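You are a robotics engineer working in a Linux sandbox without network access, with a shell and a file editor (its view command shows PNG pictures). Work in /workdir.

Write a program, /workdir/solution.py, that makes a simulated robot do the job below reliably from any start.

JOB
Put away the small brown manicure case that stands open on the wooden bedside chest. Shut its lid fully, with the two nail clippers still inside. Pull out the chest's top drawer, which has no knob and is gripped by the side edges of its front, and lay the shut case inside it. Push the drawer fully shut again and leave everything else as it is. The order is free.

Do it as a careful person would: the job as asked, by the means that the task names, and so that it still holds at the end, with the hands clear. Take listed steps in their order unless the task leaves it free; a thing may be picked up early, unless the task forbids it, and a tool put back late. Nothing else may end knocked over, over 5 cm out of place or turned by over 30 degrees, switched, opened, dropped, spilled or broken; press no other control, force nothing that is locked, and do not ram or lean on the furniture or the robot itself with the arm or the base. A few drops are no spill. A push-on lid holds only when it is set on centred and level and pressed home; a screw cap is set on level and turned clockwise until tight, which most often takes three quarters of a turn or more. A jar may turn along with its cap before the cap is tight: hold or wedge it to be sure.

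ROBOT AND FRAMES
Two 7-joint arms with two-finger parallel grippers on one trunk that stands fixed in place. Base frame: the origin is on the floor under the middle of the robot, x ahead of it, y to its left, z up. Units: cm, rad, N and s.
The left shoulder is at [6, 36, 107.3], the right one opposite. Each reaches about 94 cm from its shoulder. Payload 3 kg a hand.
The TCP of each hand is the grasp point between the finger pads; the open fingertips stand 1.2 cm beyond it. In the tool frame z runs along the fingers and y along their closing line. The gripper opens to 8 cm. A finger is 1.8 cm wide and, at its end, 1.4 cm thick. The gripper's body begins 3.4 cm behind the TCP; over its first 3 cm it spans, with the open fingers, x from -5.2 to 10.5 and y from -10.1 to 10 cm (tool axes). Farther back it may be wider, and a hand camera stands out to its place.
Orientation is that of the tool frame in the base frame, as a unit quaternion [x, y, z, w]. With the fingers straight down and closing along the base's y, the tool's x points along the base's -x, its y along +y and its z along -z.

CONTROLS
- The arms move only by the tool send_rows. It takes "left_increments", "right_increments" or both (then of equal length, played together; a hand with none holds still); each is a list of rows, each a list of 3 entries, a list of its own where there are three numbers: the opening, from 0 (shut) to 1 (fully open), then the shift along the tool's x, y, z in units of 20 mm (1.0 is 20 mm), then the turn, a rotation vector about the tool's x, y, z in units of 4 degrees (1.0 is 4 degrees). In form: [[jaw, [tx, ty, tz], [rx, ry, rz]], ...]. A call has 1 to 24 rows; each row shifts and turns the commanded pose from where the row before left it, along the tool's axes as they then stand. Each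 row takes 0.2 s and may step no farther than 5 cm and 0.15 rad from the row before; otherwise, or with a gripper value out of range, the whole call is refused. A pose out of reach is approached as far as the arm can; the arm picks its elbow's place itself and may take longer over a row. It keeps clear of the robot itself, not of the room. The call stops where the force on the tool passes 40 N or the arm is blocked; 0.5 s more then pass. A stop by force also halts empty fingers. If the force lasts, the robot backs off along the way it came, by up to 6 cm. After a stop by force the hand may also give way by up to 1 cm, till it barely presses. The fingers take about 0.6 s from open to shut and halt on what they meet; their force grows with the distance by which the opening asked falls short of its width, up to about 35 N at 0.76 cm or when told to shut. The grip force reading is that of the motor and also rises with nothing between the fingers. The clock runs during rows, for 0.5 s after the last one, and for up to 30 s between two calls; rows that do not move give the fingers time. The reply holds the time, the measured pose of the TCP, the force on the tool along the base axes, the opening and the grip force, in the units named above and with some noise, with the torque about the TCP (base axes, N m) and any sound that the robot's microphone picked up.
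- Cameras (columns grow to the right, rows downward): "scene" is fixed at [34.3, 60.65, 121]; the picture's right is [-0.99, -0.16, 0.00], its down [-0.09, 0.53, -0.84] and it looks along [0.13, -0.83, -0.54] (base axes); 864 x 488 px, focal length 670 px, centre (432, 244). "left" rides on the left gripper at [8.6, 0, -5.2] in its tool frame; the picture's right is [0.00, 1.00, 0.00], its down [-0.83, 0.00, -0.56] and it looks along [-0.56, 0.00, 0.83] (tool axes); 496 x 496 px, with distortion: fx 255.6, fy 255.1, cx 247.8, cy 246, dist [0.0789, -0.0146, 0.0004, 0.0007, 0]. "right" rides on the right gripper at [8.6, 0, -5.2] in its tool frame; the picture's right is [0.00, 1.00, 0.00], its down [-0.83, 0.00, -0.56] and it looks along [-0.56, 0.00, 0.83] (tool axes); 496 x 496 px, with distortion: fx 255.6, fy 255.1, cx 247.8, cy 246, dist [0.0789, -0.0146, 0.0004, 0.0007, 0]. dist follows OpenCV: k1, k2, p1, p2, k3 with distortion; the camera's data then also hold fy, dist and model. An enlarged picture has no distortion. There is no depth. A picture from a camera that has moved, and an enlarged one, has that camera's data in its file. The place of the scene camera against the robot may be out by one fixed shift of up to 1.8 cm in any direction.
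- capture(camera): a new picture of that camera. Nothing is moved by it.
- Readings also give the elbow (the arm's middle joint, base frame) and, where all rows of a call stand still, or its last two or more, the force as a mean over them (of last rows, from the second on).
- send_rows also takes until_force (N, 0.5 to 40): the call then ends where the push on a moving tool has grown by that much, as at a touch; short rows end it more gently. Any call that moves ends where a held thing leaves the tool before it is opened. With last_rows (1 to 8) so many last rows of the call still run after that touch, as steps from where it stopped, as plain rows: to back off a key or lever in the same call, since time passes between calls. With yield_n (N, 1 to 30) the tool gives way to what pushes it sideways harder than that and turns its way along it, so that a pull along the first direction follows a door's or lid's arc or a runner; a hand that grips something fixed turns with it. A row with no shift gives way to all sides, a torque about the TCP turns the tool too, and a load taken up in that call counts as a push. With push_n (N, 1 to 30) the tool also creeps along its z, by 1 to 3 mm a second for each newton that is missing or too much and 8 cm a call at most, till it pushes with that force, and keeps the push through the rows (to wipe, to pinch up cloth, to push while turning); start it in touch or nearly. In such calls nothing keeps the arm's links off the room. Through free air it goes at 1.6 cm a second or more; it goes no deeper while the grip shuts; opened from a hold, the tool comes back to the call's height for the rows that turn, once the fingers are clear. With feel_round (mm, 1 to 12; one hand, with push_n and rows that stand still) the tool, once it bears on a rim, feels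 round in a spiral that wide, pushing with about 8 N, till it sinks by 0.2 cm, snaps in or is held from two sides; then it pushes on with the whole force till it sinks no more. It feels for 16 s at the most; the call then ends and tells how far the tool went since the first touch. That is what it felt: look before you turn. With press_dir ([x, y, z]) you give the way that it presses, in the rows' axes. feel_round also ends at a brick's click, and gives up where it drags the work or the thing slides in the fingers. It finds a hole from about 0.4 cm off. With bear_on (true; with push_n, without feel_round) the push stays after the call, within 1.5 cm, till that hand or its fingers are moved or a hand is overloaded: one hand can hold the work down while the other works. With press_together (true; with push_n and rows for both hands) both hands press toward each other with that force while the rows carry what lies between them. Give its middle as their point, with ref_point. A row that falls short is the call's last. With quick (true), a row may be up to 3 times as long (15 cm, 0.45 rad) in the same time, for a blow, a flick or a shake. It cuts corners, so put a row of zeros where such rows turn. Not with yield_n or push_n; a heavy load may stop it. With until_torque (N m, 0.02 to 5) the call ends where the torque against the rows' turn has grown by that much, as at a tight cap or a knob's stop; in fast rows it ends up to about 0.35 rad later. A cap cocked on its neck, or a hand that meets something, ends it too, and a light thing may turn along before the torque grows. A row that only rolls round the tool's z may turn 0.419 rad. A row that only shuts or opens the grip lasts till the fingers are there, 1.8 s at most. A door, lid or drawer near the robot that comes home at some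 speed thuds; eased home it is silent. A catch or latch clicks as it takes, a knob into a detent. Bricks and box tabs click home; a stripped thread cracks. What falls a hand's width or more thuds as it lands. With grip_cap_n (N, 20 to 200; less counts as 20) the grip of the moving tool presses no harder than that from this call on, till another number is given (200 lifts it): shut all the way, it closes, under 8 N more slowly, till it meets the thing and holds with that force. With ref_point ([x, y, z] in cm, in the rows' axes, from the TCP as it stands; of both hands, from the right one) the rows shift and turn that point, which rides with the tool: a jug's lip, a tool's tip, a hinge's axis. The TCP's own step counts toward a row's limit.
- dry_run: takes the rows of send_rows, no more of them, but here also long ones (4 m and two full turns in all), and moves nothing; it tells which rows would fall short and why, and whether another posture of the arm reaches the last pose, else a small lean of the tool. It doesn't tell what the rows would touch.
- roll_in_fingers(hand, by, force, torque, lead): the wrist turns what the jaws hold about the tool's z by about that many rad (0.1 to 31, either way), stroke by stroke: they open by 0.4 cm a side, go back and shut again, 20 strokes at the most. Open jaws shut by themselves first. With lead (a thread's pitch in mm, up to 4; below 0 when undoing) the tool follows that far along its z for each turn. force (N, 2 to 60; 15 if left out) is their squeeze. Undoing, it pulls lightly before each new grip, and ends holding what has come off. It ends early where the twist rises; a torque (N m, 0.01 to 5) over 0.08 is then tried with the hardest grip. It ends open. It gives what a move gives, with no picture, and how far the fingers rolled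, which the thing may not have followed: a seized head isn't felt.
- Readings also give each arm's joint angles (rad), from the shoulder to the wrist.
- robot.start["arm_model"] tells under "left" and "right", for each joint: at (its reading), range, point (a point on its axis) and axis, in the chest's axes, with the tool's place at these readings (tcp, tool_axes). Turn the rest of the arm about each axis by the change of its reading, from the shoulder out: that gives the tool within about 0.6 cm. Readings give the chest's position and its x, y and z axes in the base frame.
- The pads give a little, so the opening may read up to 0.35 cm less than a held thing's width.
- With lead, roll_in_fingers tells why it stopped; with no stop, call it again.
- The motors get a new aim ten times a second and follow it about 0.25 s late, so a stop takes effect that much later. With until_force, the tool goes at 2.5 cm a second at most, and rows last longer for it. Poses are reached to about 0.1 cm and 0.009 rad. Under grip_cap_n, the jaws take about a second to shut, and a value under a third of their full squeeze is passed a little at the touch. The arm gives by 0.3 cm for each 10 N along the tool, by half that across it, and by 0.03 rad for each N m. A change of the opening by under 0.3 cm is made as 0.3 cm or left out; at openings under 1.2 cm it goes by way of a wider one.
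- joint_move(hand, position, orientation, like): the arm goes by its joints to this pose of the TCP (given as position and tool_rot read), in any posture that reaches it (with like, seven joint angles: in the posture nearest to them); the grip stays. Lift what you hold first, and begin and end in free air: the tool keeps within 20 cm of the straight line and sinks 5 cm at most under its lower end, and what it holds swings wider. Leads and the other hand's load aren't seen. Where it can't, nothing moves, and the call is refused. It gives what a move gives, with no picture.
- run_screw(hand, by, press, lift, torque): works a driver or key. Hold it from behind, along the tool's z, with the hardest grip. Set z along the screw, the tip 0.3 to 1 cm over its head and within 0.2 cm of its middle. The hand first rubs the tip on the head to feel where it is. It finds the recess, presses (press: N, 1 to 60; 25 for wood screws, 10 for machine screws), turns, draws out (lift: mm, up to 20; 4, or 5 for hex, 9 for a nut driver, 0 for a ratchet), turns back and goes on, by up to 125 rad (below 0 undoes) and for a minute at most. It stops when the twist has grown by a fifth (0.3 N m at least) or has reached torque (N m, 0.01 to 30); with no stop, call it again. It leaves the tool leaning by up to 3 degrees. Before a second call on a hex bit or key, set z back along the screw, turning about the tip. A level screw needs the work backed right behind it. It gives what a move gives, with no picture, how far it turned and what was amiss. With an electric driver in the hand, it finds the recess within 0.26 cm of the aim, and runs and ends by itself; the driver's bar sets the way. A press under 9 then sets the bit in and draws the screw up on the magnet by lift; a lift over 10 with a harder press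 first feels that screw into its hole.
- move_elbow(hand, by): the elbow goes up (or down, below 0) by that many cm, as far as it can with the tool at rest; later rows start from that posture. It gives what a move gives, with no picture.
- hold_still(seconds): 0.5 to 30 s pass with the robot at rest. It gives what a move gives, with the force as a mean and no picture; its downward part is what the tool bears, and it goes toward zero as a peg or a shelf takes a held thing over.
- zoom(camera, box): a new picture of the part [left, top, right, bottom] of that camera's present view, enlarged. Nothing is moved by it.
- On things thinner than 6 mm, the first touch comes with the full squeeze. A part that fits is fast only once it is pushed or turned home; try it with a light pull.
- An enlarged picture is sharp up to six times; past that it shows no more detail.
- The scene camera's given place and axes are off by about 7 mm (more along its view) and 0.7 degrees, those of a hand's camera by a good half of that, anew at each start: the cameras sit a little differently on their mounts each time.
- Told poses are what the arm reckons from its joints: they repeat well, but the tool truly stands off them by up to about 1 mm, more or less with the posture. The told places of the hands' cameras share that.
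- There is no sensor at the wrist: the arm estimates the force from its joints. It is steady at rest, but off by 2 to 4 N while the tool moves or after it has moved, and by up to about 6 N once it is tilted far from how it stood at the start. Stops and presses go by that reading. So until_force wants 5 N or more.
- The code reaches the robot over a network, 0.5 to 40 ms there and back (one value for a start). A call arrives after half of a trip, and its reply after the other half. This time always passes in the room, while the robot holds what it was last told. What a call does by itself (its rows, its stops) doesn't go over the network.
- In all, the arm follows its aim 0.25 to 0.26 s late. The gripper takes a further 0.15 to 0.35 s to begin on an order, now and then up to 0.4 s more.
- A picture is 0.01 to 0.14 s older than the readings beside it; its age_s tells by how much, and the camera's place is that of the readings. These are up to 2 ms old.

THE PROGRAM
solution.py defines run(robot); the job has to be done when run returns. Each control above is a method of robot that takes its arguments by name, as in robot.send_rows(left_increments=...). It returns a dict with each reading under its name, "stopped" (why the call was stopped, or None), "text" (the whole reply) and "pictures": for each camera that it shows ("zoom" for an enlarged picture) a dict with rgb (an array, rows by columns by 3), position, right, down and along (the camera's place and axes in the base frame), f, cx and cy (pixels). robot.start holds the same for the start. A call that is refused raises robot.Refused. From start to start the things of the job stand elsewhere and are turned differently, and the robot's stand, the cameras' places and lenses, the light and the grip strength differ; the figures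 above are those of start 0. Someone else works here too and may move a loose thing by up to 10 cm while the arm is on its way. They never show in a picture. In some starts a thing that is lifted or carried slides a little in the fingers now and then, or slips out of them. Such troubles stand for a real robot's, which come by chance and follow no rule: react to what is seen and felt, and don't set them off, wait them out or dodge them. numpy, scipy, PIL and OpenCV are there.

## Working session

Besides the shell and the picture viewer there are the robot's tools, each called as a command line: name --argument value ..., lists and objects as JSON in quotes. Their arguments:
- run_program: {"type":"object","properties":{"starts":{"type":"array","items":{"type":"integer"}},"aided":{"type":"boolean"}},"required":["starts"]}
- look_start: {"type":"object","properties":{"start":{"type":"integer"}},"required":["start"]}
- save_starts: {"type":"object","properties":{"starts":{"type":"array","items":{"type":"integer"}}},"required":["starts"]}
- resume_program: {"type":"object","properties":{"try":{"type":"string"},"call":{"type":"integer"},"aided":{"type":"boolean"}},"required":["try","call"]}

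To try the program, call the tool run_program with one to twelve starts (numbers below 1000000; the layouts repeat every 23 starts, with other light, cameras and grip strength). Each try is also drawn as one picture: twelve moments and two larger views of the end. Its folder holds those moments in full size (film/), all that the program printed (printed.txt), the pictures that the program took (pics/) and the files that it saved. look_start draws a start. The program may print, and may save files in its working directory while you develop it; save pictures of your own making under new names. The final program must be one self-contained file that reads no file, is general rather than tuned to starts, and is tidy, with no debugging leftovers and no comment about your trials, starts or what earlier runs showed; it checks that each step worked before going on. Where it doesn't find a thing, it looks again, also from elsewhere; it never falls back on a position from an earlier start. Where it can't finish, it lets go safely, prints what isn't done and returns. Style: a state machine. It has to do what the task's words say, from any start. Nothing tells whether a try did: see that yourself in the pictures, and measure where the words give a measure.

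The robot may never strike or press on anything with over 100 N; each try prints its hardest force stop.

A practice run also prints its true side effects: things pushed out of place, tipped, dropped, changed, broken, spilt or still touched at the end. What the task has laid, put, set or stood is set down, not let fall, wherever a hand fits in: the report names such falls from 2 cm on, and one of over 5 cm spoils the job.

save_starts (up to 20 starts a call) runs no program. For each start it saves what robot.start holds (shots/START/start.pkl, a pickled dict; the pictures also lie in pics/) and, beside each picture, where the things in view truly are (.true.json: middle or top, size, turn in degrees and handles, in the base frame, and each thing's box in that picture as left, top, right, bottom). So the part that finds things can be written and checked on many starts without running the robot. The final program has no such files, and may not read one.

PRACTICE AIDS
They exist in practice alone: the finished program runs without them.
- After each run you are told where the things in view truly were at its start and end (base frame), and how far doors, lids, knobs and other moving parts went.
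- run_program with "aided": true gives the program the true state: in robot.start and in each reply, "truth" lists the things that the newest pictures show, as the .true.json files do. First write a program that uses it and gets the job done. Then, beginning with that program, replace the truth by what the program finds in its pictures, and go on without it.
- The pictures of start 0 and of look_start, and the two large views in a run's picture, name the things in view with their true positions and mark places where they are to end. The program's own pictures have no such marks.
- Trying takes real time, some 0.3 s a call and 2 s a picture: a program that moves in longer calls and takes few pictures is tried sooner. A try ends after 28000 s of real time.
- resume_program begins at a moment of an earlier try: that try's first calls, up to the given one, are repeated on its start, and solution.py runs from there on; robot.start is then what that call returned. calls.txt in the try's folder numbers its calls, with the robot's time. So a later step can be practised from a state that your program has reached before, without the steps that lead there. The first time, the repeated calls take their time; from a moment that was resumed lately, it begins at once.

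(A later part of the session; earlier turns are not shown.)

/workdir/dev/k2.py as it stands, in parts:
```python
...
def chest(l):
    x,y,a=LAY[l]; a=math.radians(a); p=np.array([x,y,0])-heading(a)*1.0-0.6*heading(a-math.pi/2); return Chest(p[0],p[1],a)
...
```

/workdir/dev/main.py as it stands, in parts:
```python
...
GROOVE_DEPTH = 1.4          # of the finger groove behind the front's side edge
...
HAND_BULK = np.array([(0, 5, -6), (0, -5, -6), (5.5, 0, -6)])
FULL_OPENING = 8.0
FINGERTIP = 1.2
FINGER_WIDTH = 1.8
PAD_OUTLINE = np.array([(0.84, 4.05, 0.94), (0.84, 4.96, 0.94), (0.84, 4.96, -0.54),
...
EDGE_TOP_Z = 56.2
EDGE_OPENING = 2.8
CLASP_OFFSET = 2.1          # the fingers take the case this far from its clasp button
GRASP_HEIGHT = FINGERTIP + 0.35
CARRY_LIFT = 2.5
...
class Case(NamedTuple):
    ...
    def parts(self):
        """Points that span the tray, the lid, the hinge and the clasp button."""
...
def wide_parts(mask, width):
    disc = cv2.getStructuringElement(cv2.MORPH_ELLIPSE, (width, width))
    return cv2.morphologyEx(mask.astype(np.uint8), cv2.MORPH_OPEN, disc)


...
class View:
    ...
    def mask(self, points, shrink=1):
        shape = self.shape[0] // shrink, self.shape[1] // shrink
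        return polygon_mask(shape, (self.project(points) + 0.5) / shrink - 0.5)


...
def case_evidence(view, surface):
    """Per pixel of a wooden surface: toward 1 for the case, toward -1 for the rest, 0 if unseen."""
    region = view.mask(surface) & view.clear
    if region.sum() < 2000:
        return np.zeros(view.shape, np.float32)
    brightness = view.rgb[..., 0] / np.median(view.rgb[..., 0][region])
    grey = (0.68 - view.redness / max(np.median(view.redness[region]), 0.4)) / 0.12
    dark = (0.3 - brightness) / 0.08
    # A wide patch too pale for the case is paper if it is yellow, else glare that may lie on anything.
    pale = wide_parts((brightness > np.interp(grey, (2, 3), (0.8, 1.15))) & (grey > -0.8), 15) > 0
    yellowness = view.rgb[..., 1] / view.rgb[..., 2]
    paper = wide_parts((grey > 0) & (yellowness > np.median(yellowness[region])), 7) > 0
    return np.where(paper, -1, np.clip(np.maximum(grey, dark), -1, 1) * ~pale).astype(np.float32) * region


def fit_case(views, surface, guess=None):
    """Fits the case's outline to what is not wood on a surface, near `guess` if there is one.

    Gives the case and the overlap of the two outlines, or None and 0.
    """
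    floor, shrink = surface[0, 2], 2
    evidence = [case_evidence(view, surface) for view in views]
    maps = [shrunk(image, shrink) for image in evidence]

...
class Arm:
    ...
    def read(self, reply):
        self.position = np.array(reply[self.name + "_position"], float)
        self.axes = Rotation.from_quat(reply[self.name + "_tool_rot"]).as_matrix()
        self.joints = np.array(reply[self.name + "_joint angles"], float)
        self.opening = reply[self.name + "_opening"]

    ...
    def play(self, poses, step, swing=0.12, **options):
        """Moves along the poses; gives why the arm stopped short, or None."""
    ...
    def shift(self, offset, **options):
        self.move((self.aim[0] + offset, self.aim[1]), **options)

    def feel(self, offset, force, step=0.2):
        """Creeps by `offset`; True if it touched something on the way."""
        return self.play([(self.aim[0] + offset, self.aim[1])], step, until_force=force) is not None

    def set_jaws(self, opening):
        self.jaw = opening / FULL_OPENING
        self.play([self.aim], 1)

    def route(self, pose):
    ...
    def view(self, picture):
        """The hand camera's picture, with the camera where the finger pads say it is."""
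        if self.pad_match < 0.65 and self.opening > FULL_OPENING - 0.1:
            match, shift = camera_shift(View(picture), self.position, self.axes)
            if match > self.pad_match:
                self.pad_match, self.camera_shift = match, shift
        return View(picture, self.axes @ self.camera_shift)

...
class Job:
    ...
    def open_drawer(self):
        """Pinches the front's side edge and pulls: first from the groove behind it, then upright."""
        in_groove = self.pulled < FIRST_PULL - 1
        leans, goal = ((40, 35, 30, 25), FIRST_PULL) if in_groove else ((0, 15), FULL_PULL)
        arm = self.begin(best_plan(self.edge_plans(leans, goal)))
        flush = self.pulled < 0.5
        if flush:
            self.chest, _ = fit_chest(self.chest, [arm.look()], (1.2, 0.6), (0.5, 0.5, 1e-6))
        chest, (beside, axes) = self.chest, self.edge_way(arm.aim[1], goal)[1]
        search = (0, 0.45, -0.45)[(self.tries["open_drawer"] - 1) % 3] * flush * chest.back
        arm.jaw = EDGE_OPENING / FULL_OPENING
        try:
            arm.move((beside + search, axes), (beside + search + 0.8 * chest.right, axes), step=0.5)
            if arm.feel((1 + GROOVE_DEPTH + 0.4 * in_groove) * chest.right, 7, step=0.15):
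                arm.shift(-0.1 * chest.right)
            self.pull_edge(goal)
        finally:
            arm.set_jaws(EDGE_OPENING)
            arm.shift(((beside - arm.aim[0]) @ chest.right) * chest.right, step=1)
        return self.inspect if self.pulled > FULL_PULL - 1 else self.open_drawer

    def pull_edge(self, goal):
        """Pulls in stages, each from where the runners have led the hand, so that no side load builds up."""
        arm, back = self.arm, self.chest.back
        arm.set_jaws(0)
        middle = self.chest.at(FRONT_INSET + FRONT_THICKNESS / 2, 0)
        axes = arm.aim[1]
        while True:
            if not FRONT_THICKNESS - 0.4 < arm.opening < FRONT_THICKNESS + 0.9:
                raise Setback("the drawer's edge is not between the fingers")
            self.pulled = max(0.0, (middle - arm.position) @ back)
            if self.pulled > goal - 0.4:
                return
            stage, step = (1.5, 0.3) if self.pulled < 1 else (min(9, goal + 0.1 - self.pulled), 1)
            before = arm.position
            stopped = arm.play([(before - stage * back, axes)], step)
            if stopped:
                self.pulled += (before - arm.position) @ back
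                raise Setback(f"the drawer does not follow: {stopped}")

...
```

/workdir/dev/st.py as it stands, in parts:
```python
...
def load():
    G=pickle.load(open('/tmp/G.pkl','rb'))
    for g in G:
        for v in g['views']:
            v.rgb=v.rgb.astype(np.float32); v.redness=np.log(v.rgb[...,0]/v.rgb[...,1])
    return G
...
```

View /workdir/pics/m.png

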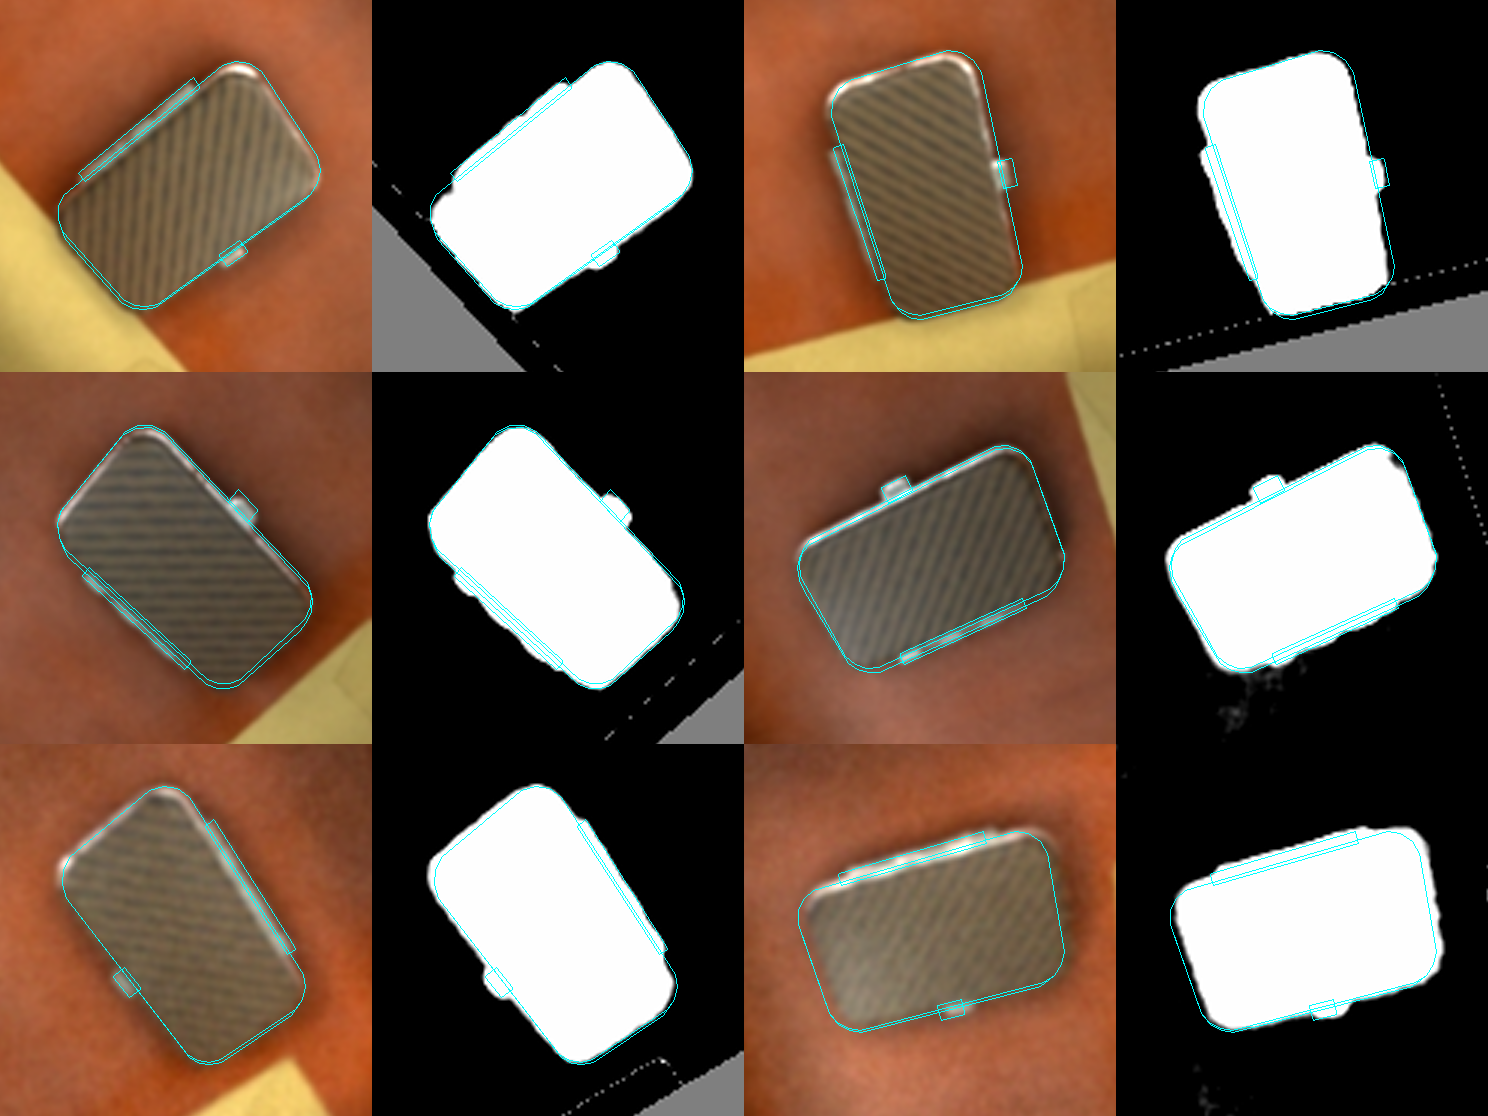

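```bash
cd /workdir/dev; python - <<'E'
s=open('main.py').read()
old=s[s.index("    # A wide patch too pale"):s.index("def fit_case(")]
new='''    yellowness = view.rgb[..., 1] / view.rgb[..., 2]
    paper = wide_parts((grey > 0) & (yellowness > np.median(yellowness[region])), 7) > 0
    glare = wide_parts((grey > -0.8) & (brightness > np.interp(grey, (2, 3), (0.8, 1.15))), 15) > 0
    # Glare may lie on the case as well as on the wood, so it tells nothing.
    evidence = np.clip(np.maximum(grey, dark), -1, 1) * ~glare
    evidence[paper] = -1
    return evidence * region


'''
open('main.py','w').write(s.replace(old,new))
E
cat > ../solution.py <<'E'
def run(robot):
    print(robot.start['text'])
E
sed -n '/STATE open_drawer/,/STATE inspect/p' ../runs/018_start217/log.txt | sed -E 's/ q \[[^]]*\] el \[[^]]*\]//' | cut -c1-200; python - <<'E'
from st import *
G=load(); M=[]
for g in G:
    for v in g['views']:
        region=v.mask(g['surf'])&v.clear
        if region.sum()<2000: continue
        yel=np.log(v.rgb[...,1]/v.rgb[...,2]); m=np.logical_or.reduce([v.mask(p) for p in g['case'].parts()])
        mi=(cv2.erode(m.astype(np.uint8),np.ones((9,9),np.uint8))>0)&region
        if mi.sum()>200: M.append((np.median(yel[region])-np.median(yel[mi]),(case_evidence(v,g['surf'])[mi]>0).mean()))
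print(np.percentile(M,[0,2,10,50],axis=0))
E
```

```text
STATE open_drawer
21 t 41.1 right 12  [43.76, -35.78, 92.19] F [0.3, -0.8, 1.0] o 8.0 
22 t 41.9 right 1  [43.97, -36.01, 92.3] F [0.0, -0.9, 0.0] o 8.0 
23 t 46.6 left 21  [62.18, 6.25, 56.93] F [-1.0, 2.5, 0.4] o 8.0 
24 capture left
  CHEST n=1 59.93 3.10 0.04 {3, 4} ERR back 0.03 right -0.60 yaw 0.04
25 t 48.7 left 7  [60.96, 5.28, 54.92] F [0.9, 2.4, 0.4] o 2.78 
26 t 52.9 left 19 {'until_force': 7} [60.96, 3.13, 54.88] F [1.4, 3.1, 0.0] o 2.78 ['stopped in row 19 (left hand): the force on the tool changed by as much as was asked; the commanded pose now l']
27 t 53.7 left 1  [60.91, 3.21, 54.99] F [1.1, 1.0, 0.5] o 2.78 
28 t 54.8 left 1  [60.8, 3.2, 54.86] F [-1.4, 1.7, 0.1] o 1.7 
29 t 56.6 left 6  [59.43, 3.21, 54.87] F [4.8, 2.0, -0.3] o 1.7 
30 t 58.3 left 6  [53.8, 3.21, 54.87] F [2.9, 1.7, 0.3] o 1.7 
31 t 59.5 left 1  [53.78, 3.14, 54.92] F [2.7, 2.2, -0.5] o 2.8 
32 t 60.6 left 3  [53.74, 6.08, 54.91] F [0.2, 2.3, -0.2] o 2.8 
STATE open_drawer
33 t 64.6 left 17  [55.26, 5.47, 58.3] F [-0.6, -1.0, 0.0] o 7.95 
34 t 66.5 left 7  [53.73, 4.75, 56.19] F [0.4, -1.5, 0.6] o 2.78 
35 t 70.3 left 16 {'until_force': 7} [53.77, 2.34, 56.25] F [-0.2, 0.3, -0.4] o 2.78 
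36 t 71.4 left 1  [53.76, 2.34, 56.24] F [0.5, -0.3, -0.5] o 1.7 
37 t 74.0 left 10  [44.88, 2.36, 56.25] F [4.8, 4.5, 0.0] o 1.7 
38 t 76.3 left 9  [35.98, 2.36, 56.25] F [3.1, 0.9, 0.7] o 1.7 
39 t 77.8 left 1  [35.97, 2.36, 56.25] F [-0.2, -0.4, 0.7] o 2.8 
40 t 79.2 left 4  [35.87, 5.48, 56.2] F [-0.3, -0.1, -0.1] o 2.8 
STATE inspect
[[0.07 0.87]
 [0.15 0.95]
 [0.18 0.99]
 [0.3  1.  ]]
```

resume_program --try "017_start217" --call 27

```text
start 217: the program ran to its end; ended at 55 s after 0 calls; force stops 1, the hardest at 40 N; side effects: chest top drawer is still touched; picture: runs/019_start217/film.png
truly, at the start (base frame, cm): brown manicure case lid middle [68.0, -24.5, 63.4], turned to 85.1 degrees (shut 0.0, open 180.0); bedside chest top drawer middle [78.9, -20.1, 47.0], slid to 0.0 (shut 0.0, open 33.0); manicure case middle [67.4, -21.0, 59.6], turned -171.0 degrees; brown set tweezers elastic middle [68.1, -24.3, 63.0], slid to -0.0 (shut 0.0, open 0.6); brown set file elastic middle [68.1, -24.4, 61.7], slid to -0.0 (shut 0.0, open 0.6); drawer lock middle [61.3, -40.9, 52.9], turned to -0.0 degrees (shut 0.0, open 90.0); brown set small clipper elastic middle [69.0, -22.0, 59.7], slid to 0.24 (shut 0.0, open 0.6); small nail clipper middle [69.2, -22.0, 59.5], turned -171.0 degrees; brown set large nail clipper lever middle [68.2, -19.5, 59.8], turned to -0.0 degrees (shut 0.0, open 174.0); brown set large nail clipper jaw middle [68.3, -19.4, 59.7], turned to -0.0 degrees (shut 0.0, open 2.0); brown case clasp button middle [66.8, -17.8, 59.9], slid to -0.0 (shut 0.0, open 0.2); brown set large clipper elastic middle [68.6, -19.4, 59.7], slid to 0.24 (shut 0.0, open 0.6); large nail clipper middle [68.8, -19.4, 59.5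], turned -171.0 degrees
truly, at the end (base frame, cm): brown manicure case lid middle [67.4, -21.0, 60.9], turned to 1.0 degrees (shut 0.0, open 180.0); bedside chest top drawer middle [77.5, -20.1, 47.0], slid to 1.4 (shut 0.0, open 33.0); manicure case middle [67.4, -21.0, 59.6], turned -170.0 degrees; ear pick middle [87.8, -23.5, 59.2], turned -106.0 degrees; bedside chest middle drawer middle [79.3, -20.8, 28.3], slid to 0.0 (shut 0.0, open 33.0); drawer lock middle [59.9, -40.9, 52.9], turned to -0.0 degrees (shut 0.0, open 90.0)
truly, parts that move: brown manicure case lid turns from 0 (shut) to 180 (open) degrees: 85.1 at the start, 0 to 85.1 on the way, 1 at the end; bedside chest top drawer slides from 0 (shut) to 330 (open) mm: 0 at the start, 0 to 14 on the way, 14 at the end; brown set tweezers elastic slides from 0 (shut) to 6 (open) mm: -0 at the start, -0 to -0 on the way, -0 at the end; brown set file elastic slides from 0 (shut) to 6 (open) mm: -0 at the start, -0 to -0 on the way, -0 at the end; drawer lock turns from 0 (shut) to 90 (open) degrees: -0 at the start, -0 to -0 on the way, -0 at the end; brown set small clipper elastic slides from 0 (shut) to 6 (open) mm: 2.4 at the start, 2.4 to 2.4 on the way, 2.4 at the end; brown set large nail clipper lever turns from 0 (shut) to 174 (open) degrees: -0 at the start, -0 to -0 on the way, -0 at the end; brown set large nail clipper jaw turns from 0 (shut) to 2 (open) degrees: -0 at the start, -0 to -0 on the way, -0 at the end
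time_s: 54.7
left_position: [59.46, 3.13, 54.84]
left_tool_rot: [0.665, 0.665, -0.241, 0.241]
left_force: [4.8, 1.9, -0.5]
left_ft_torque: [-0.17, 0.44, -0.3]
left_opening: 1.7
left_finger_force: 40.0
left_joint angles: [0.105, 1.37, 0.438, 1.506, 1.033, 0.297, -2.398]
left_elbow: [37.88, 29.11, 106.3]
right_position: [43.95, -35.97, 92.25]
right_tool_rot: [0.002, 1.0, 0.001, -0.001]
right_force: [0.9, -1.1, 0.6]
right_ft_torque: [0.14, -0.04, -0.02]
right_opening: 8.0
right_finger_force: 0.1
right_joint angles: [0.129, -0.237, -0.138, 2.775, -0.054, 0.604, 0.042]
right_elbow: [6.6, -37.11, 139.9]
left joints allow a turn about the tool's z of: [2.443, -4.538]
chest position: [0.0, -0.01, 107.3]
chest axes: [[1.0, 0.0, -0.0001], [0.0, 1.0, 0.0], [0.0001, 0.0, 1.0]]
stops so far: 1, the hardest at 40 N
```

```bash
cd /workdir; cat > solution.py <<'E'
def run(robot):
    print('\n'.join(l for l in robot.start['text'].splitlines() if not l.startswith(('right','chest'))))
E
```

```text
(no output)
```

resume_program --try "017_start217" --call 26

```text
start 217: the program ran to its end; ended at 53 s after 0 calls; force stops 1, the hardest at 40 N; side effects: chest top drawer is still touched; picture: runs/020_start217/film.png
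truly, at the start (base frame, cm): brown manicure case lid middle [68.0, -24.5, 63.4], turned to 85.1 degrees (shut 0.0, open 180.0); bedside chest top drawer middle [78.9, -20.1, 47.0], slid to 0.0 (shut 0.0, open 33.0); manicure case middle [67.4, -21.0, 59.6], turned -171.0 degrees; brown set tweezers elastic middle [68.1, -24.3, 63.0], slid to -0.0 (shut 0.0, open 0.6); brown set file elastic middle [68.1, -24.4, 61.7], slid to -0.0 (shut 0.0, open 0.6); drawer lock middle [61.3, -40.9, 52.9], turned to -0.0 degrees (shut 0.0, open 90.0); brown set small clipper elastic middle [69.0, -22.0, 59.7], slid to 0.24 (shut 0.0, open 0.6); small nail clipper middle [69.2, -22.0, 59.5], turned -171.0 degrees; brown set large nail clipper lever middle [68.2, -19.5, 59.8], turned to -0.0 degrees (shut 0.0, open 174.0); brown set large nail clipper jaw middle [68.3, -19.4, 59.7], turned to -0.0 degrees (shut 0.0, open 2.0); brown case clasp button middle [66.8, -17.8, 59.9], slid to -0.0 (shut 0.0, open 0.2); brown set large clipper elastic middle [68.6, -19.4, 59.7], slid to 0.24 (shut 0.0, open 0.6); large nail clipper middle [68.8, -19.4, 59.5], turned -171.0 degrees
truly, at the end (base frame, cm): brown manicure case lid middle [67.4, -21.0, 60.9], turned to 1.0 degrees (shut 0.0, open 180.0); bedside chest top drawer middle [78.9, -20.1, 47.0], slid to 0.0 (shut 0.0, open 33.0); manicure case middle [67.4, -21.0, 59.6], turned -170.0 degrees; ear pick middle [87.8, -23.5, 59.2], turned -106.0 degrees; bedside chest middle drawer middle [79.3, -20.8, 28.3], slid to 0.0 (shut 0.0, open 33.0); drawer lock middle [61.3, -40.9, 52.9], turned to -0.0 degrees (shut 0.0, open 90.0)
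truly, parts that move: brown manicure case lid turns from 0 (shut) to 180 (open) degrees: 85.1 at the start, 0 to 85.1 on the way, 1 at the end; bedside chest top drawer slides from 0 (shut) to 330 (open) mm: 0 at the start, 0 to 0 on the way, 0 at the end; brown set tweezers elastic slides from 0 (shut) to 6 (open) mm: -0 at the start, -0 to -0 on the way, -0 at the end; brown set file elastic slides from 0 (shut) to 6 (open) mm: -0 at the start, -0 to -0 on the way, -0 at the end; drawer lock turns from 0 (shut) to 90 (open) degrees: -0 at the start, -0 to -0 on the way, -0 at the end; brown set small clipper elastic slides from 0 (shut) to 6 (open) mm: 2.4 at the start, 2.4 to 2.4 on the way, 2.4 at the end; brown set large nail clipper lever turns from 0 (shut) to 174 (open) degrees: -0 at the start, -0 to -0 on the way, -0 at the end; brown set large nail clipper jaw turns from 0 (shut) to 2 (open) degrees: -0 at the start, -0 to -0 on the way, -0 at the end
time_s: 53.1
left_position: [60.86, 3.13, 54.84]
left_tool_rot: [0.665, 0.665, -0.24, 0.241]
left_force: [0.9, 2.8, 0.1]
left_mean force: [-1.96, 8.88, 1.4]
left_ft_torque: [-0.24, -0.01, -0.12]
left_opening: 1.7
left_finger_force: 40.0
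left_joint angles: [0.127, 1.381, 0.408, 1.456, 1.011, 0.333, -2.354]
left_elbow: [37.79, 28.59, 105.9]
left joints allow a turn about the tool's z of: [2.269, -4.538]
stops so far: 1, the hardest at 40 N
stopped in row 1 (left hand): the force on the tool passed its limit at 40 N (the readings are from after the stop); the commanded pose is now the measured one
```

View /workdir/runs/017_start219/film.png

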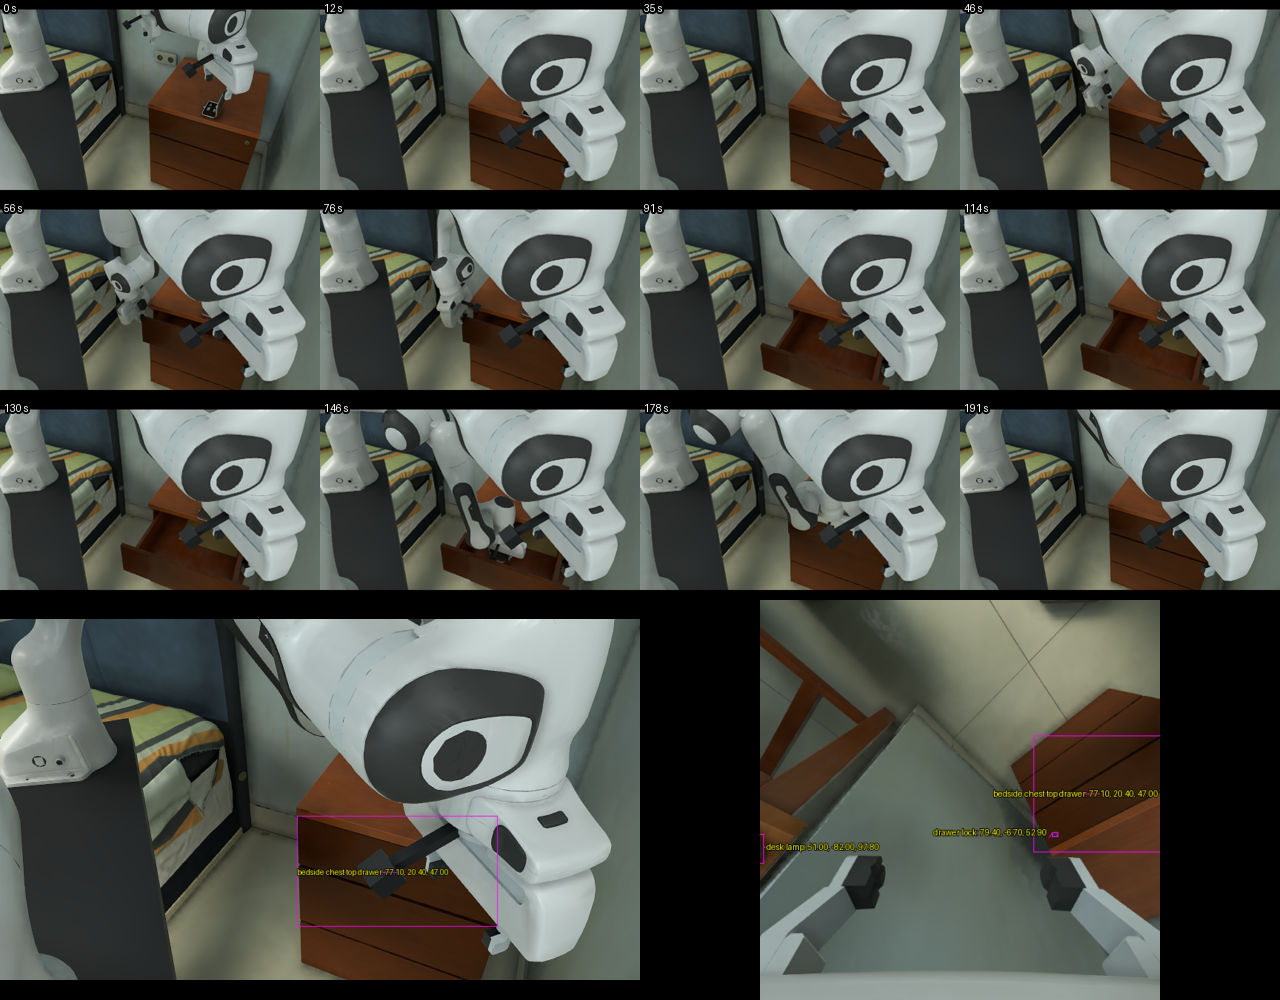

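```bash
cd /workdir/dev; awk '{printf "%s:%s:%s ", $1,$2,substr($4,1,1)}' ../runs/017_start219/calls.txt | cut -c380-1100; echo; sed -n '/STATE pick_case/,/STATE shut_drawer/p' ../runs/018_start219/log.txt | sed -E 's/ q \[[^]]*\] el \[[^]]*\]//' | cut -c1-150; ls ../runs/017_start219/pics | grep png | tr '\n' ' '
```

```text
0:82.4:s 41:83.8:s 42:85.1:s 43:87.4:s 44:90.9:j 45:92.2:s 46:92.2:c 47:95.1:s 48:95.2:c 49:99.7:s 50:99.8:c 51:101.3:s 52:103.7:s 53:105.3:s 54:106.6:s 55:107.9:s 56:109.2:s 57:114.2:s 58:114.2:c 59:119.3:s 60:119.4:c 61:122.3:s 62:122.3:c 63:125.3:s 64:125.3:c 65:130.1:s 66:130.1:c 67:131.5:s 68:133.8:s 69:135.6:s 70:137.0:s 71:138.9:s 72:140.8:s 73:145.8:s 74:146.9:s 75:148.0:s 76:151.6:s 77:151.6:c 78:154.5:s 79:154.6:c 80:159.9:s 81:161.6:s 82:164.4:s 83:167.3:s 84:172.6:s 85:177.6:s 86:182.9:s 87:184.8:s 88:187.6:s 89:188.8:s 90:191.0:s 

STATE pick_case
  PLAN [0.12, 0.21] ('left', 'lean 0', 'slack 0.21', None) (0.1s)
49 t 100.7 left 18  [69.21, 7.21, 68.64] F [0.5, 0.6, 0.6] o 8.0 
50 capture left
  CASE n=1 71.04 8.78 yaw 132.6 lid 0.0 z 59.1 iou 0.981 ERR 0.04 -0.02 yaw 0.6 lid -1.0 (0.0s)
51 t 102.1 left 4  [69.47, 7.43, 64.2] F [0.3, -0.1, 0.6] o 8.0 
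52 t 104.4 left 9 {'until_force': 8} [69.51, 7.35, 60.67] F [1.4, 1.0, 0.0] o 8.0 
53 t 106.0 left 1  [69.49, 7.38, 60.65] F [1.5, 1.1, 0.1] o 5.95 
STATE lay_case
54 t 107.4 left 4  [69.43, 7.36, 63.09] F [0.8, 0.9, -0.8] o 5.95 
55 t 109.9 left 9  [53.19, 1.23, 63.2] F [0.8, 1.1, -1.1] o 5.92 
56 t 111.8 left 7  [53.13, 1.16, 50.78] F [1.0, -0.1, 0.3] o 5.92 
57 t 116.8 left 24 {'until_force': 7} [53.11, 1.18, 46.02] F [0.6, 1.4, -0.2] o 5.92 ['stopped in row 22 (left hand): the force on the tool changed by
58 t 117.9 left 1  [53.13, 1.18, 46.16] F [0.6, 1.4, 0.9] o 8.0 
59 t 119.1 left 3  [53.09, 1.15, 49.17] F [1.1, 0.2, 0.1] o 8.0 
STATE inspect
60 t 122.6 left 15  [54.7, 2.72, 73.24] F [1.4, 0.9, 0.2] o 8.0 
61 capture left
62 t 125.6 left 12  [54.68, 2.74, 73.22] F [1.4, 0.1, -0.4] o 8.0 
63 capture left
  CASE n=2 54.29 2.24 yaw 136.8 lid 0.0 z 44.3 iou 0.932 ERR -0.31 -0.26 yaw 1.8 lid -1.0 (0.4s)
STATE shut_drawer
000_left.png 000_right.png 000_scene.png 004_left.png 006_left.png 009_left.png 012_left.png 014_left.png 023_left.png 025_left.png 031_left.png 060_left.png 062_left.png 065_left.png 075_left.png 077_left.png 080_left.png 082_left.png 085_left.png 098_left.png 101_left.png 
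```

```bash
cd /workdir/dev; python - <<'E'
s=open('main.py').read()
def rep(a,b):
    global s
    assert s.count(a)==1,a
    s=s.replace(a,b)
rep('''    def set_jaws(self, opening):
        self.jaw = opening / FULL_OPENING
        self.play([self.aim], 1)
''','''    def set_jaws(self, opening, grip=FULL_GRIP):
        self.jaw = opening / FULL_OPENING
        self.play([self.aim], 1, grip_cap_n=grip)
''')
rep('''FULL_OPENING = 8.0
''','''FULL_OPENING = 8.0
FULL_GRIP = 200.0           # lifts the cap on the grip's force
''')
rep('''EDGE_OPENING = 2.8
''','''EDGE_OPENING = 2.8
EDGE_GRIP = 20.0
''')
rep('''            if arm.feel((1 + GROOVE_DEPTH + 0.4 * in_groove) * chest.right, 7, step=0.15):
                arm.shift(-0.1 * chest.right)
''','''            touched = arm.feel((1 + GROOVE_DEPTH + 0.4 * in_groove) * chest.right, 7, step=0.15)
            if touched or in_groove:
                arm.shift(-0.15 * chest.right)
''')
rep('''        arm.set_jaws(0)
        middle = self.chest''','''        arm.set_jaws(0, EDGE_GRIP)
        middle = self.chest''')
open('main.py','w').write(s)
E
cat main.py dbg.py > ../solution.py; diff main_v3.py main.py
```

```text
53a54
> FULL_GRIP = 200.0           # lifts the cap on the grip's force
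70a72
> EDGE_GRIP = 20.0
408,410c410,416
<     # A wide pale patch is paper, or glare that may lie on anything: it tells nothing.
<     pale = wide_parts((brightness > 0.8) & (grey > -0.8), 15) > 0
<     return np.clip(np.maximum(grey, dark), -1, 1) * (region & ~pale)
---
>     yellowness = view.rgb[..., 1] / view.rgb[..., 2]
>     paper = wide_parts((grey > 0) & (yellowness > np.median(yellowness[region])), 7) > 0
>     glare = wide_parts((grey > -0.8) & (brightness > np.interp(grey, (2, 3), (0.8, 1.15))), 15) > 0
>     # Glare may lie on the case as well as on the wood, so it tells nothing.
>     evidence = np.clip(np.maximum(grey, dark), -1, 1) * ~glare
>     evidence[paper] = -1
>     return evidence * region
612c618
<     def set_jaws(self, opening):
---
>     def set_jaws(self, opening, grip=FULL_GRIP):
614c620
<         self.play([self.aim], 1)
---
>         self.play([self.aim], 1, grip_cap_n=grip)
936,937c942,944
<             if arm.feel((1 + GROOVE_DEPTH + 0.4 * in_groove) * chest.right, 7, step=0.15):
<                 arm.shift(-0.1 * chest.right)
---
>             touched = arm.feel((1 + GROOVE_DEPTH + 0.4 * in_groove) * chest.right, 7, step=0.15)
>             if touched or in_groove:
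>                 arm.shift(-0.15 * chest.right)
947c954
<         arm.set_jaws(0)
---
>         arm.set_jaws(0, EDGE_GRIP)
```

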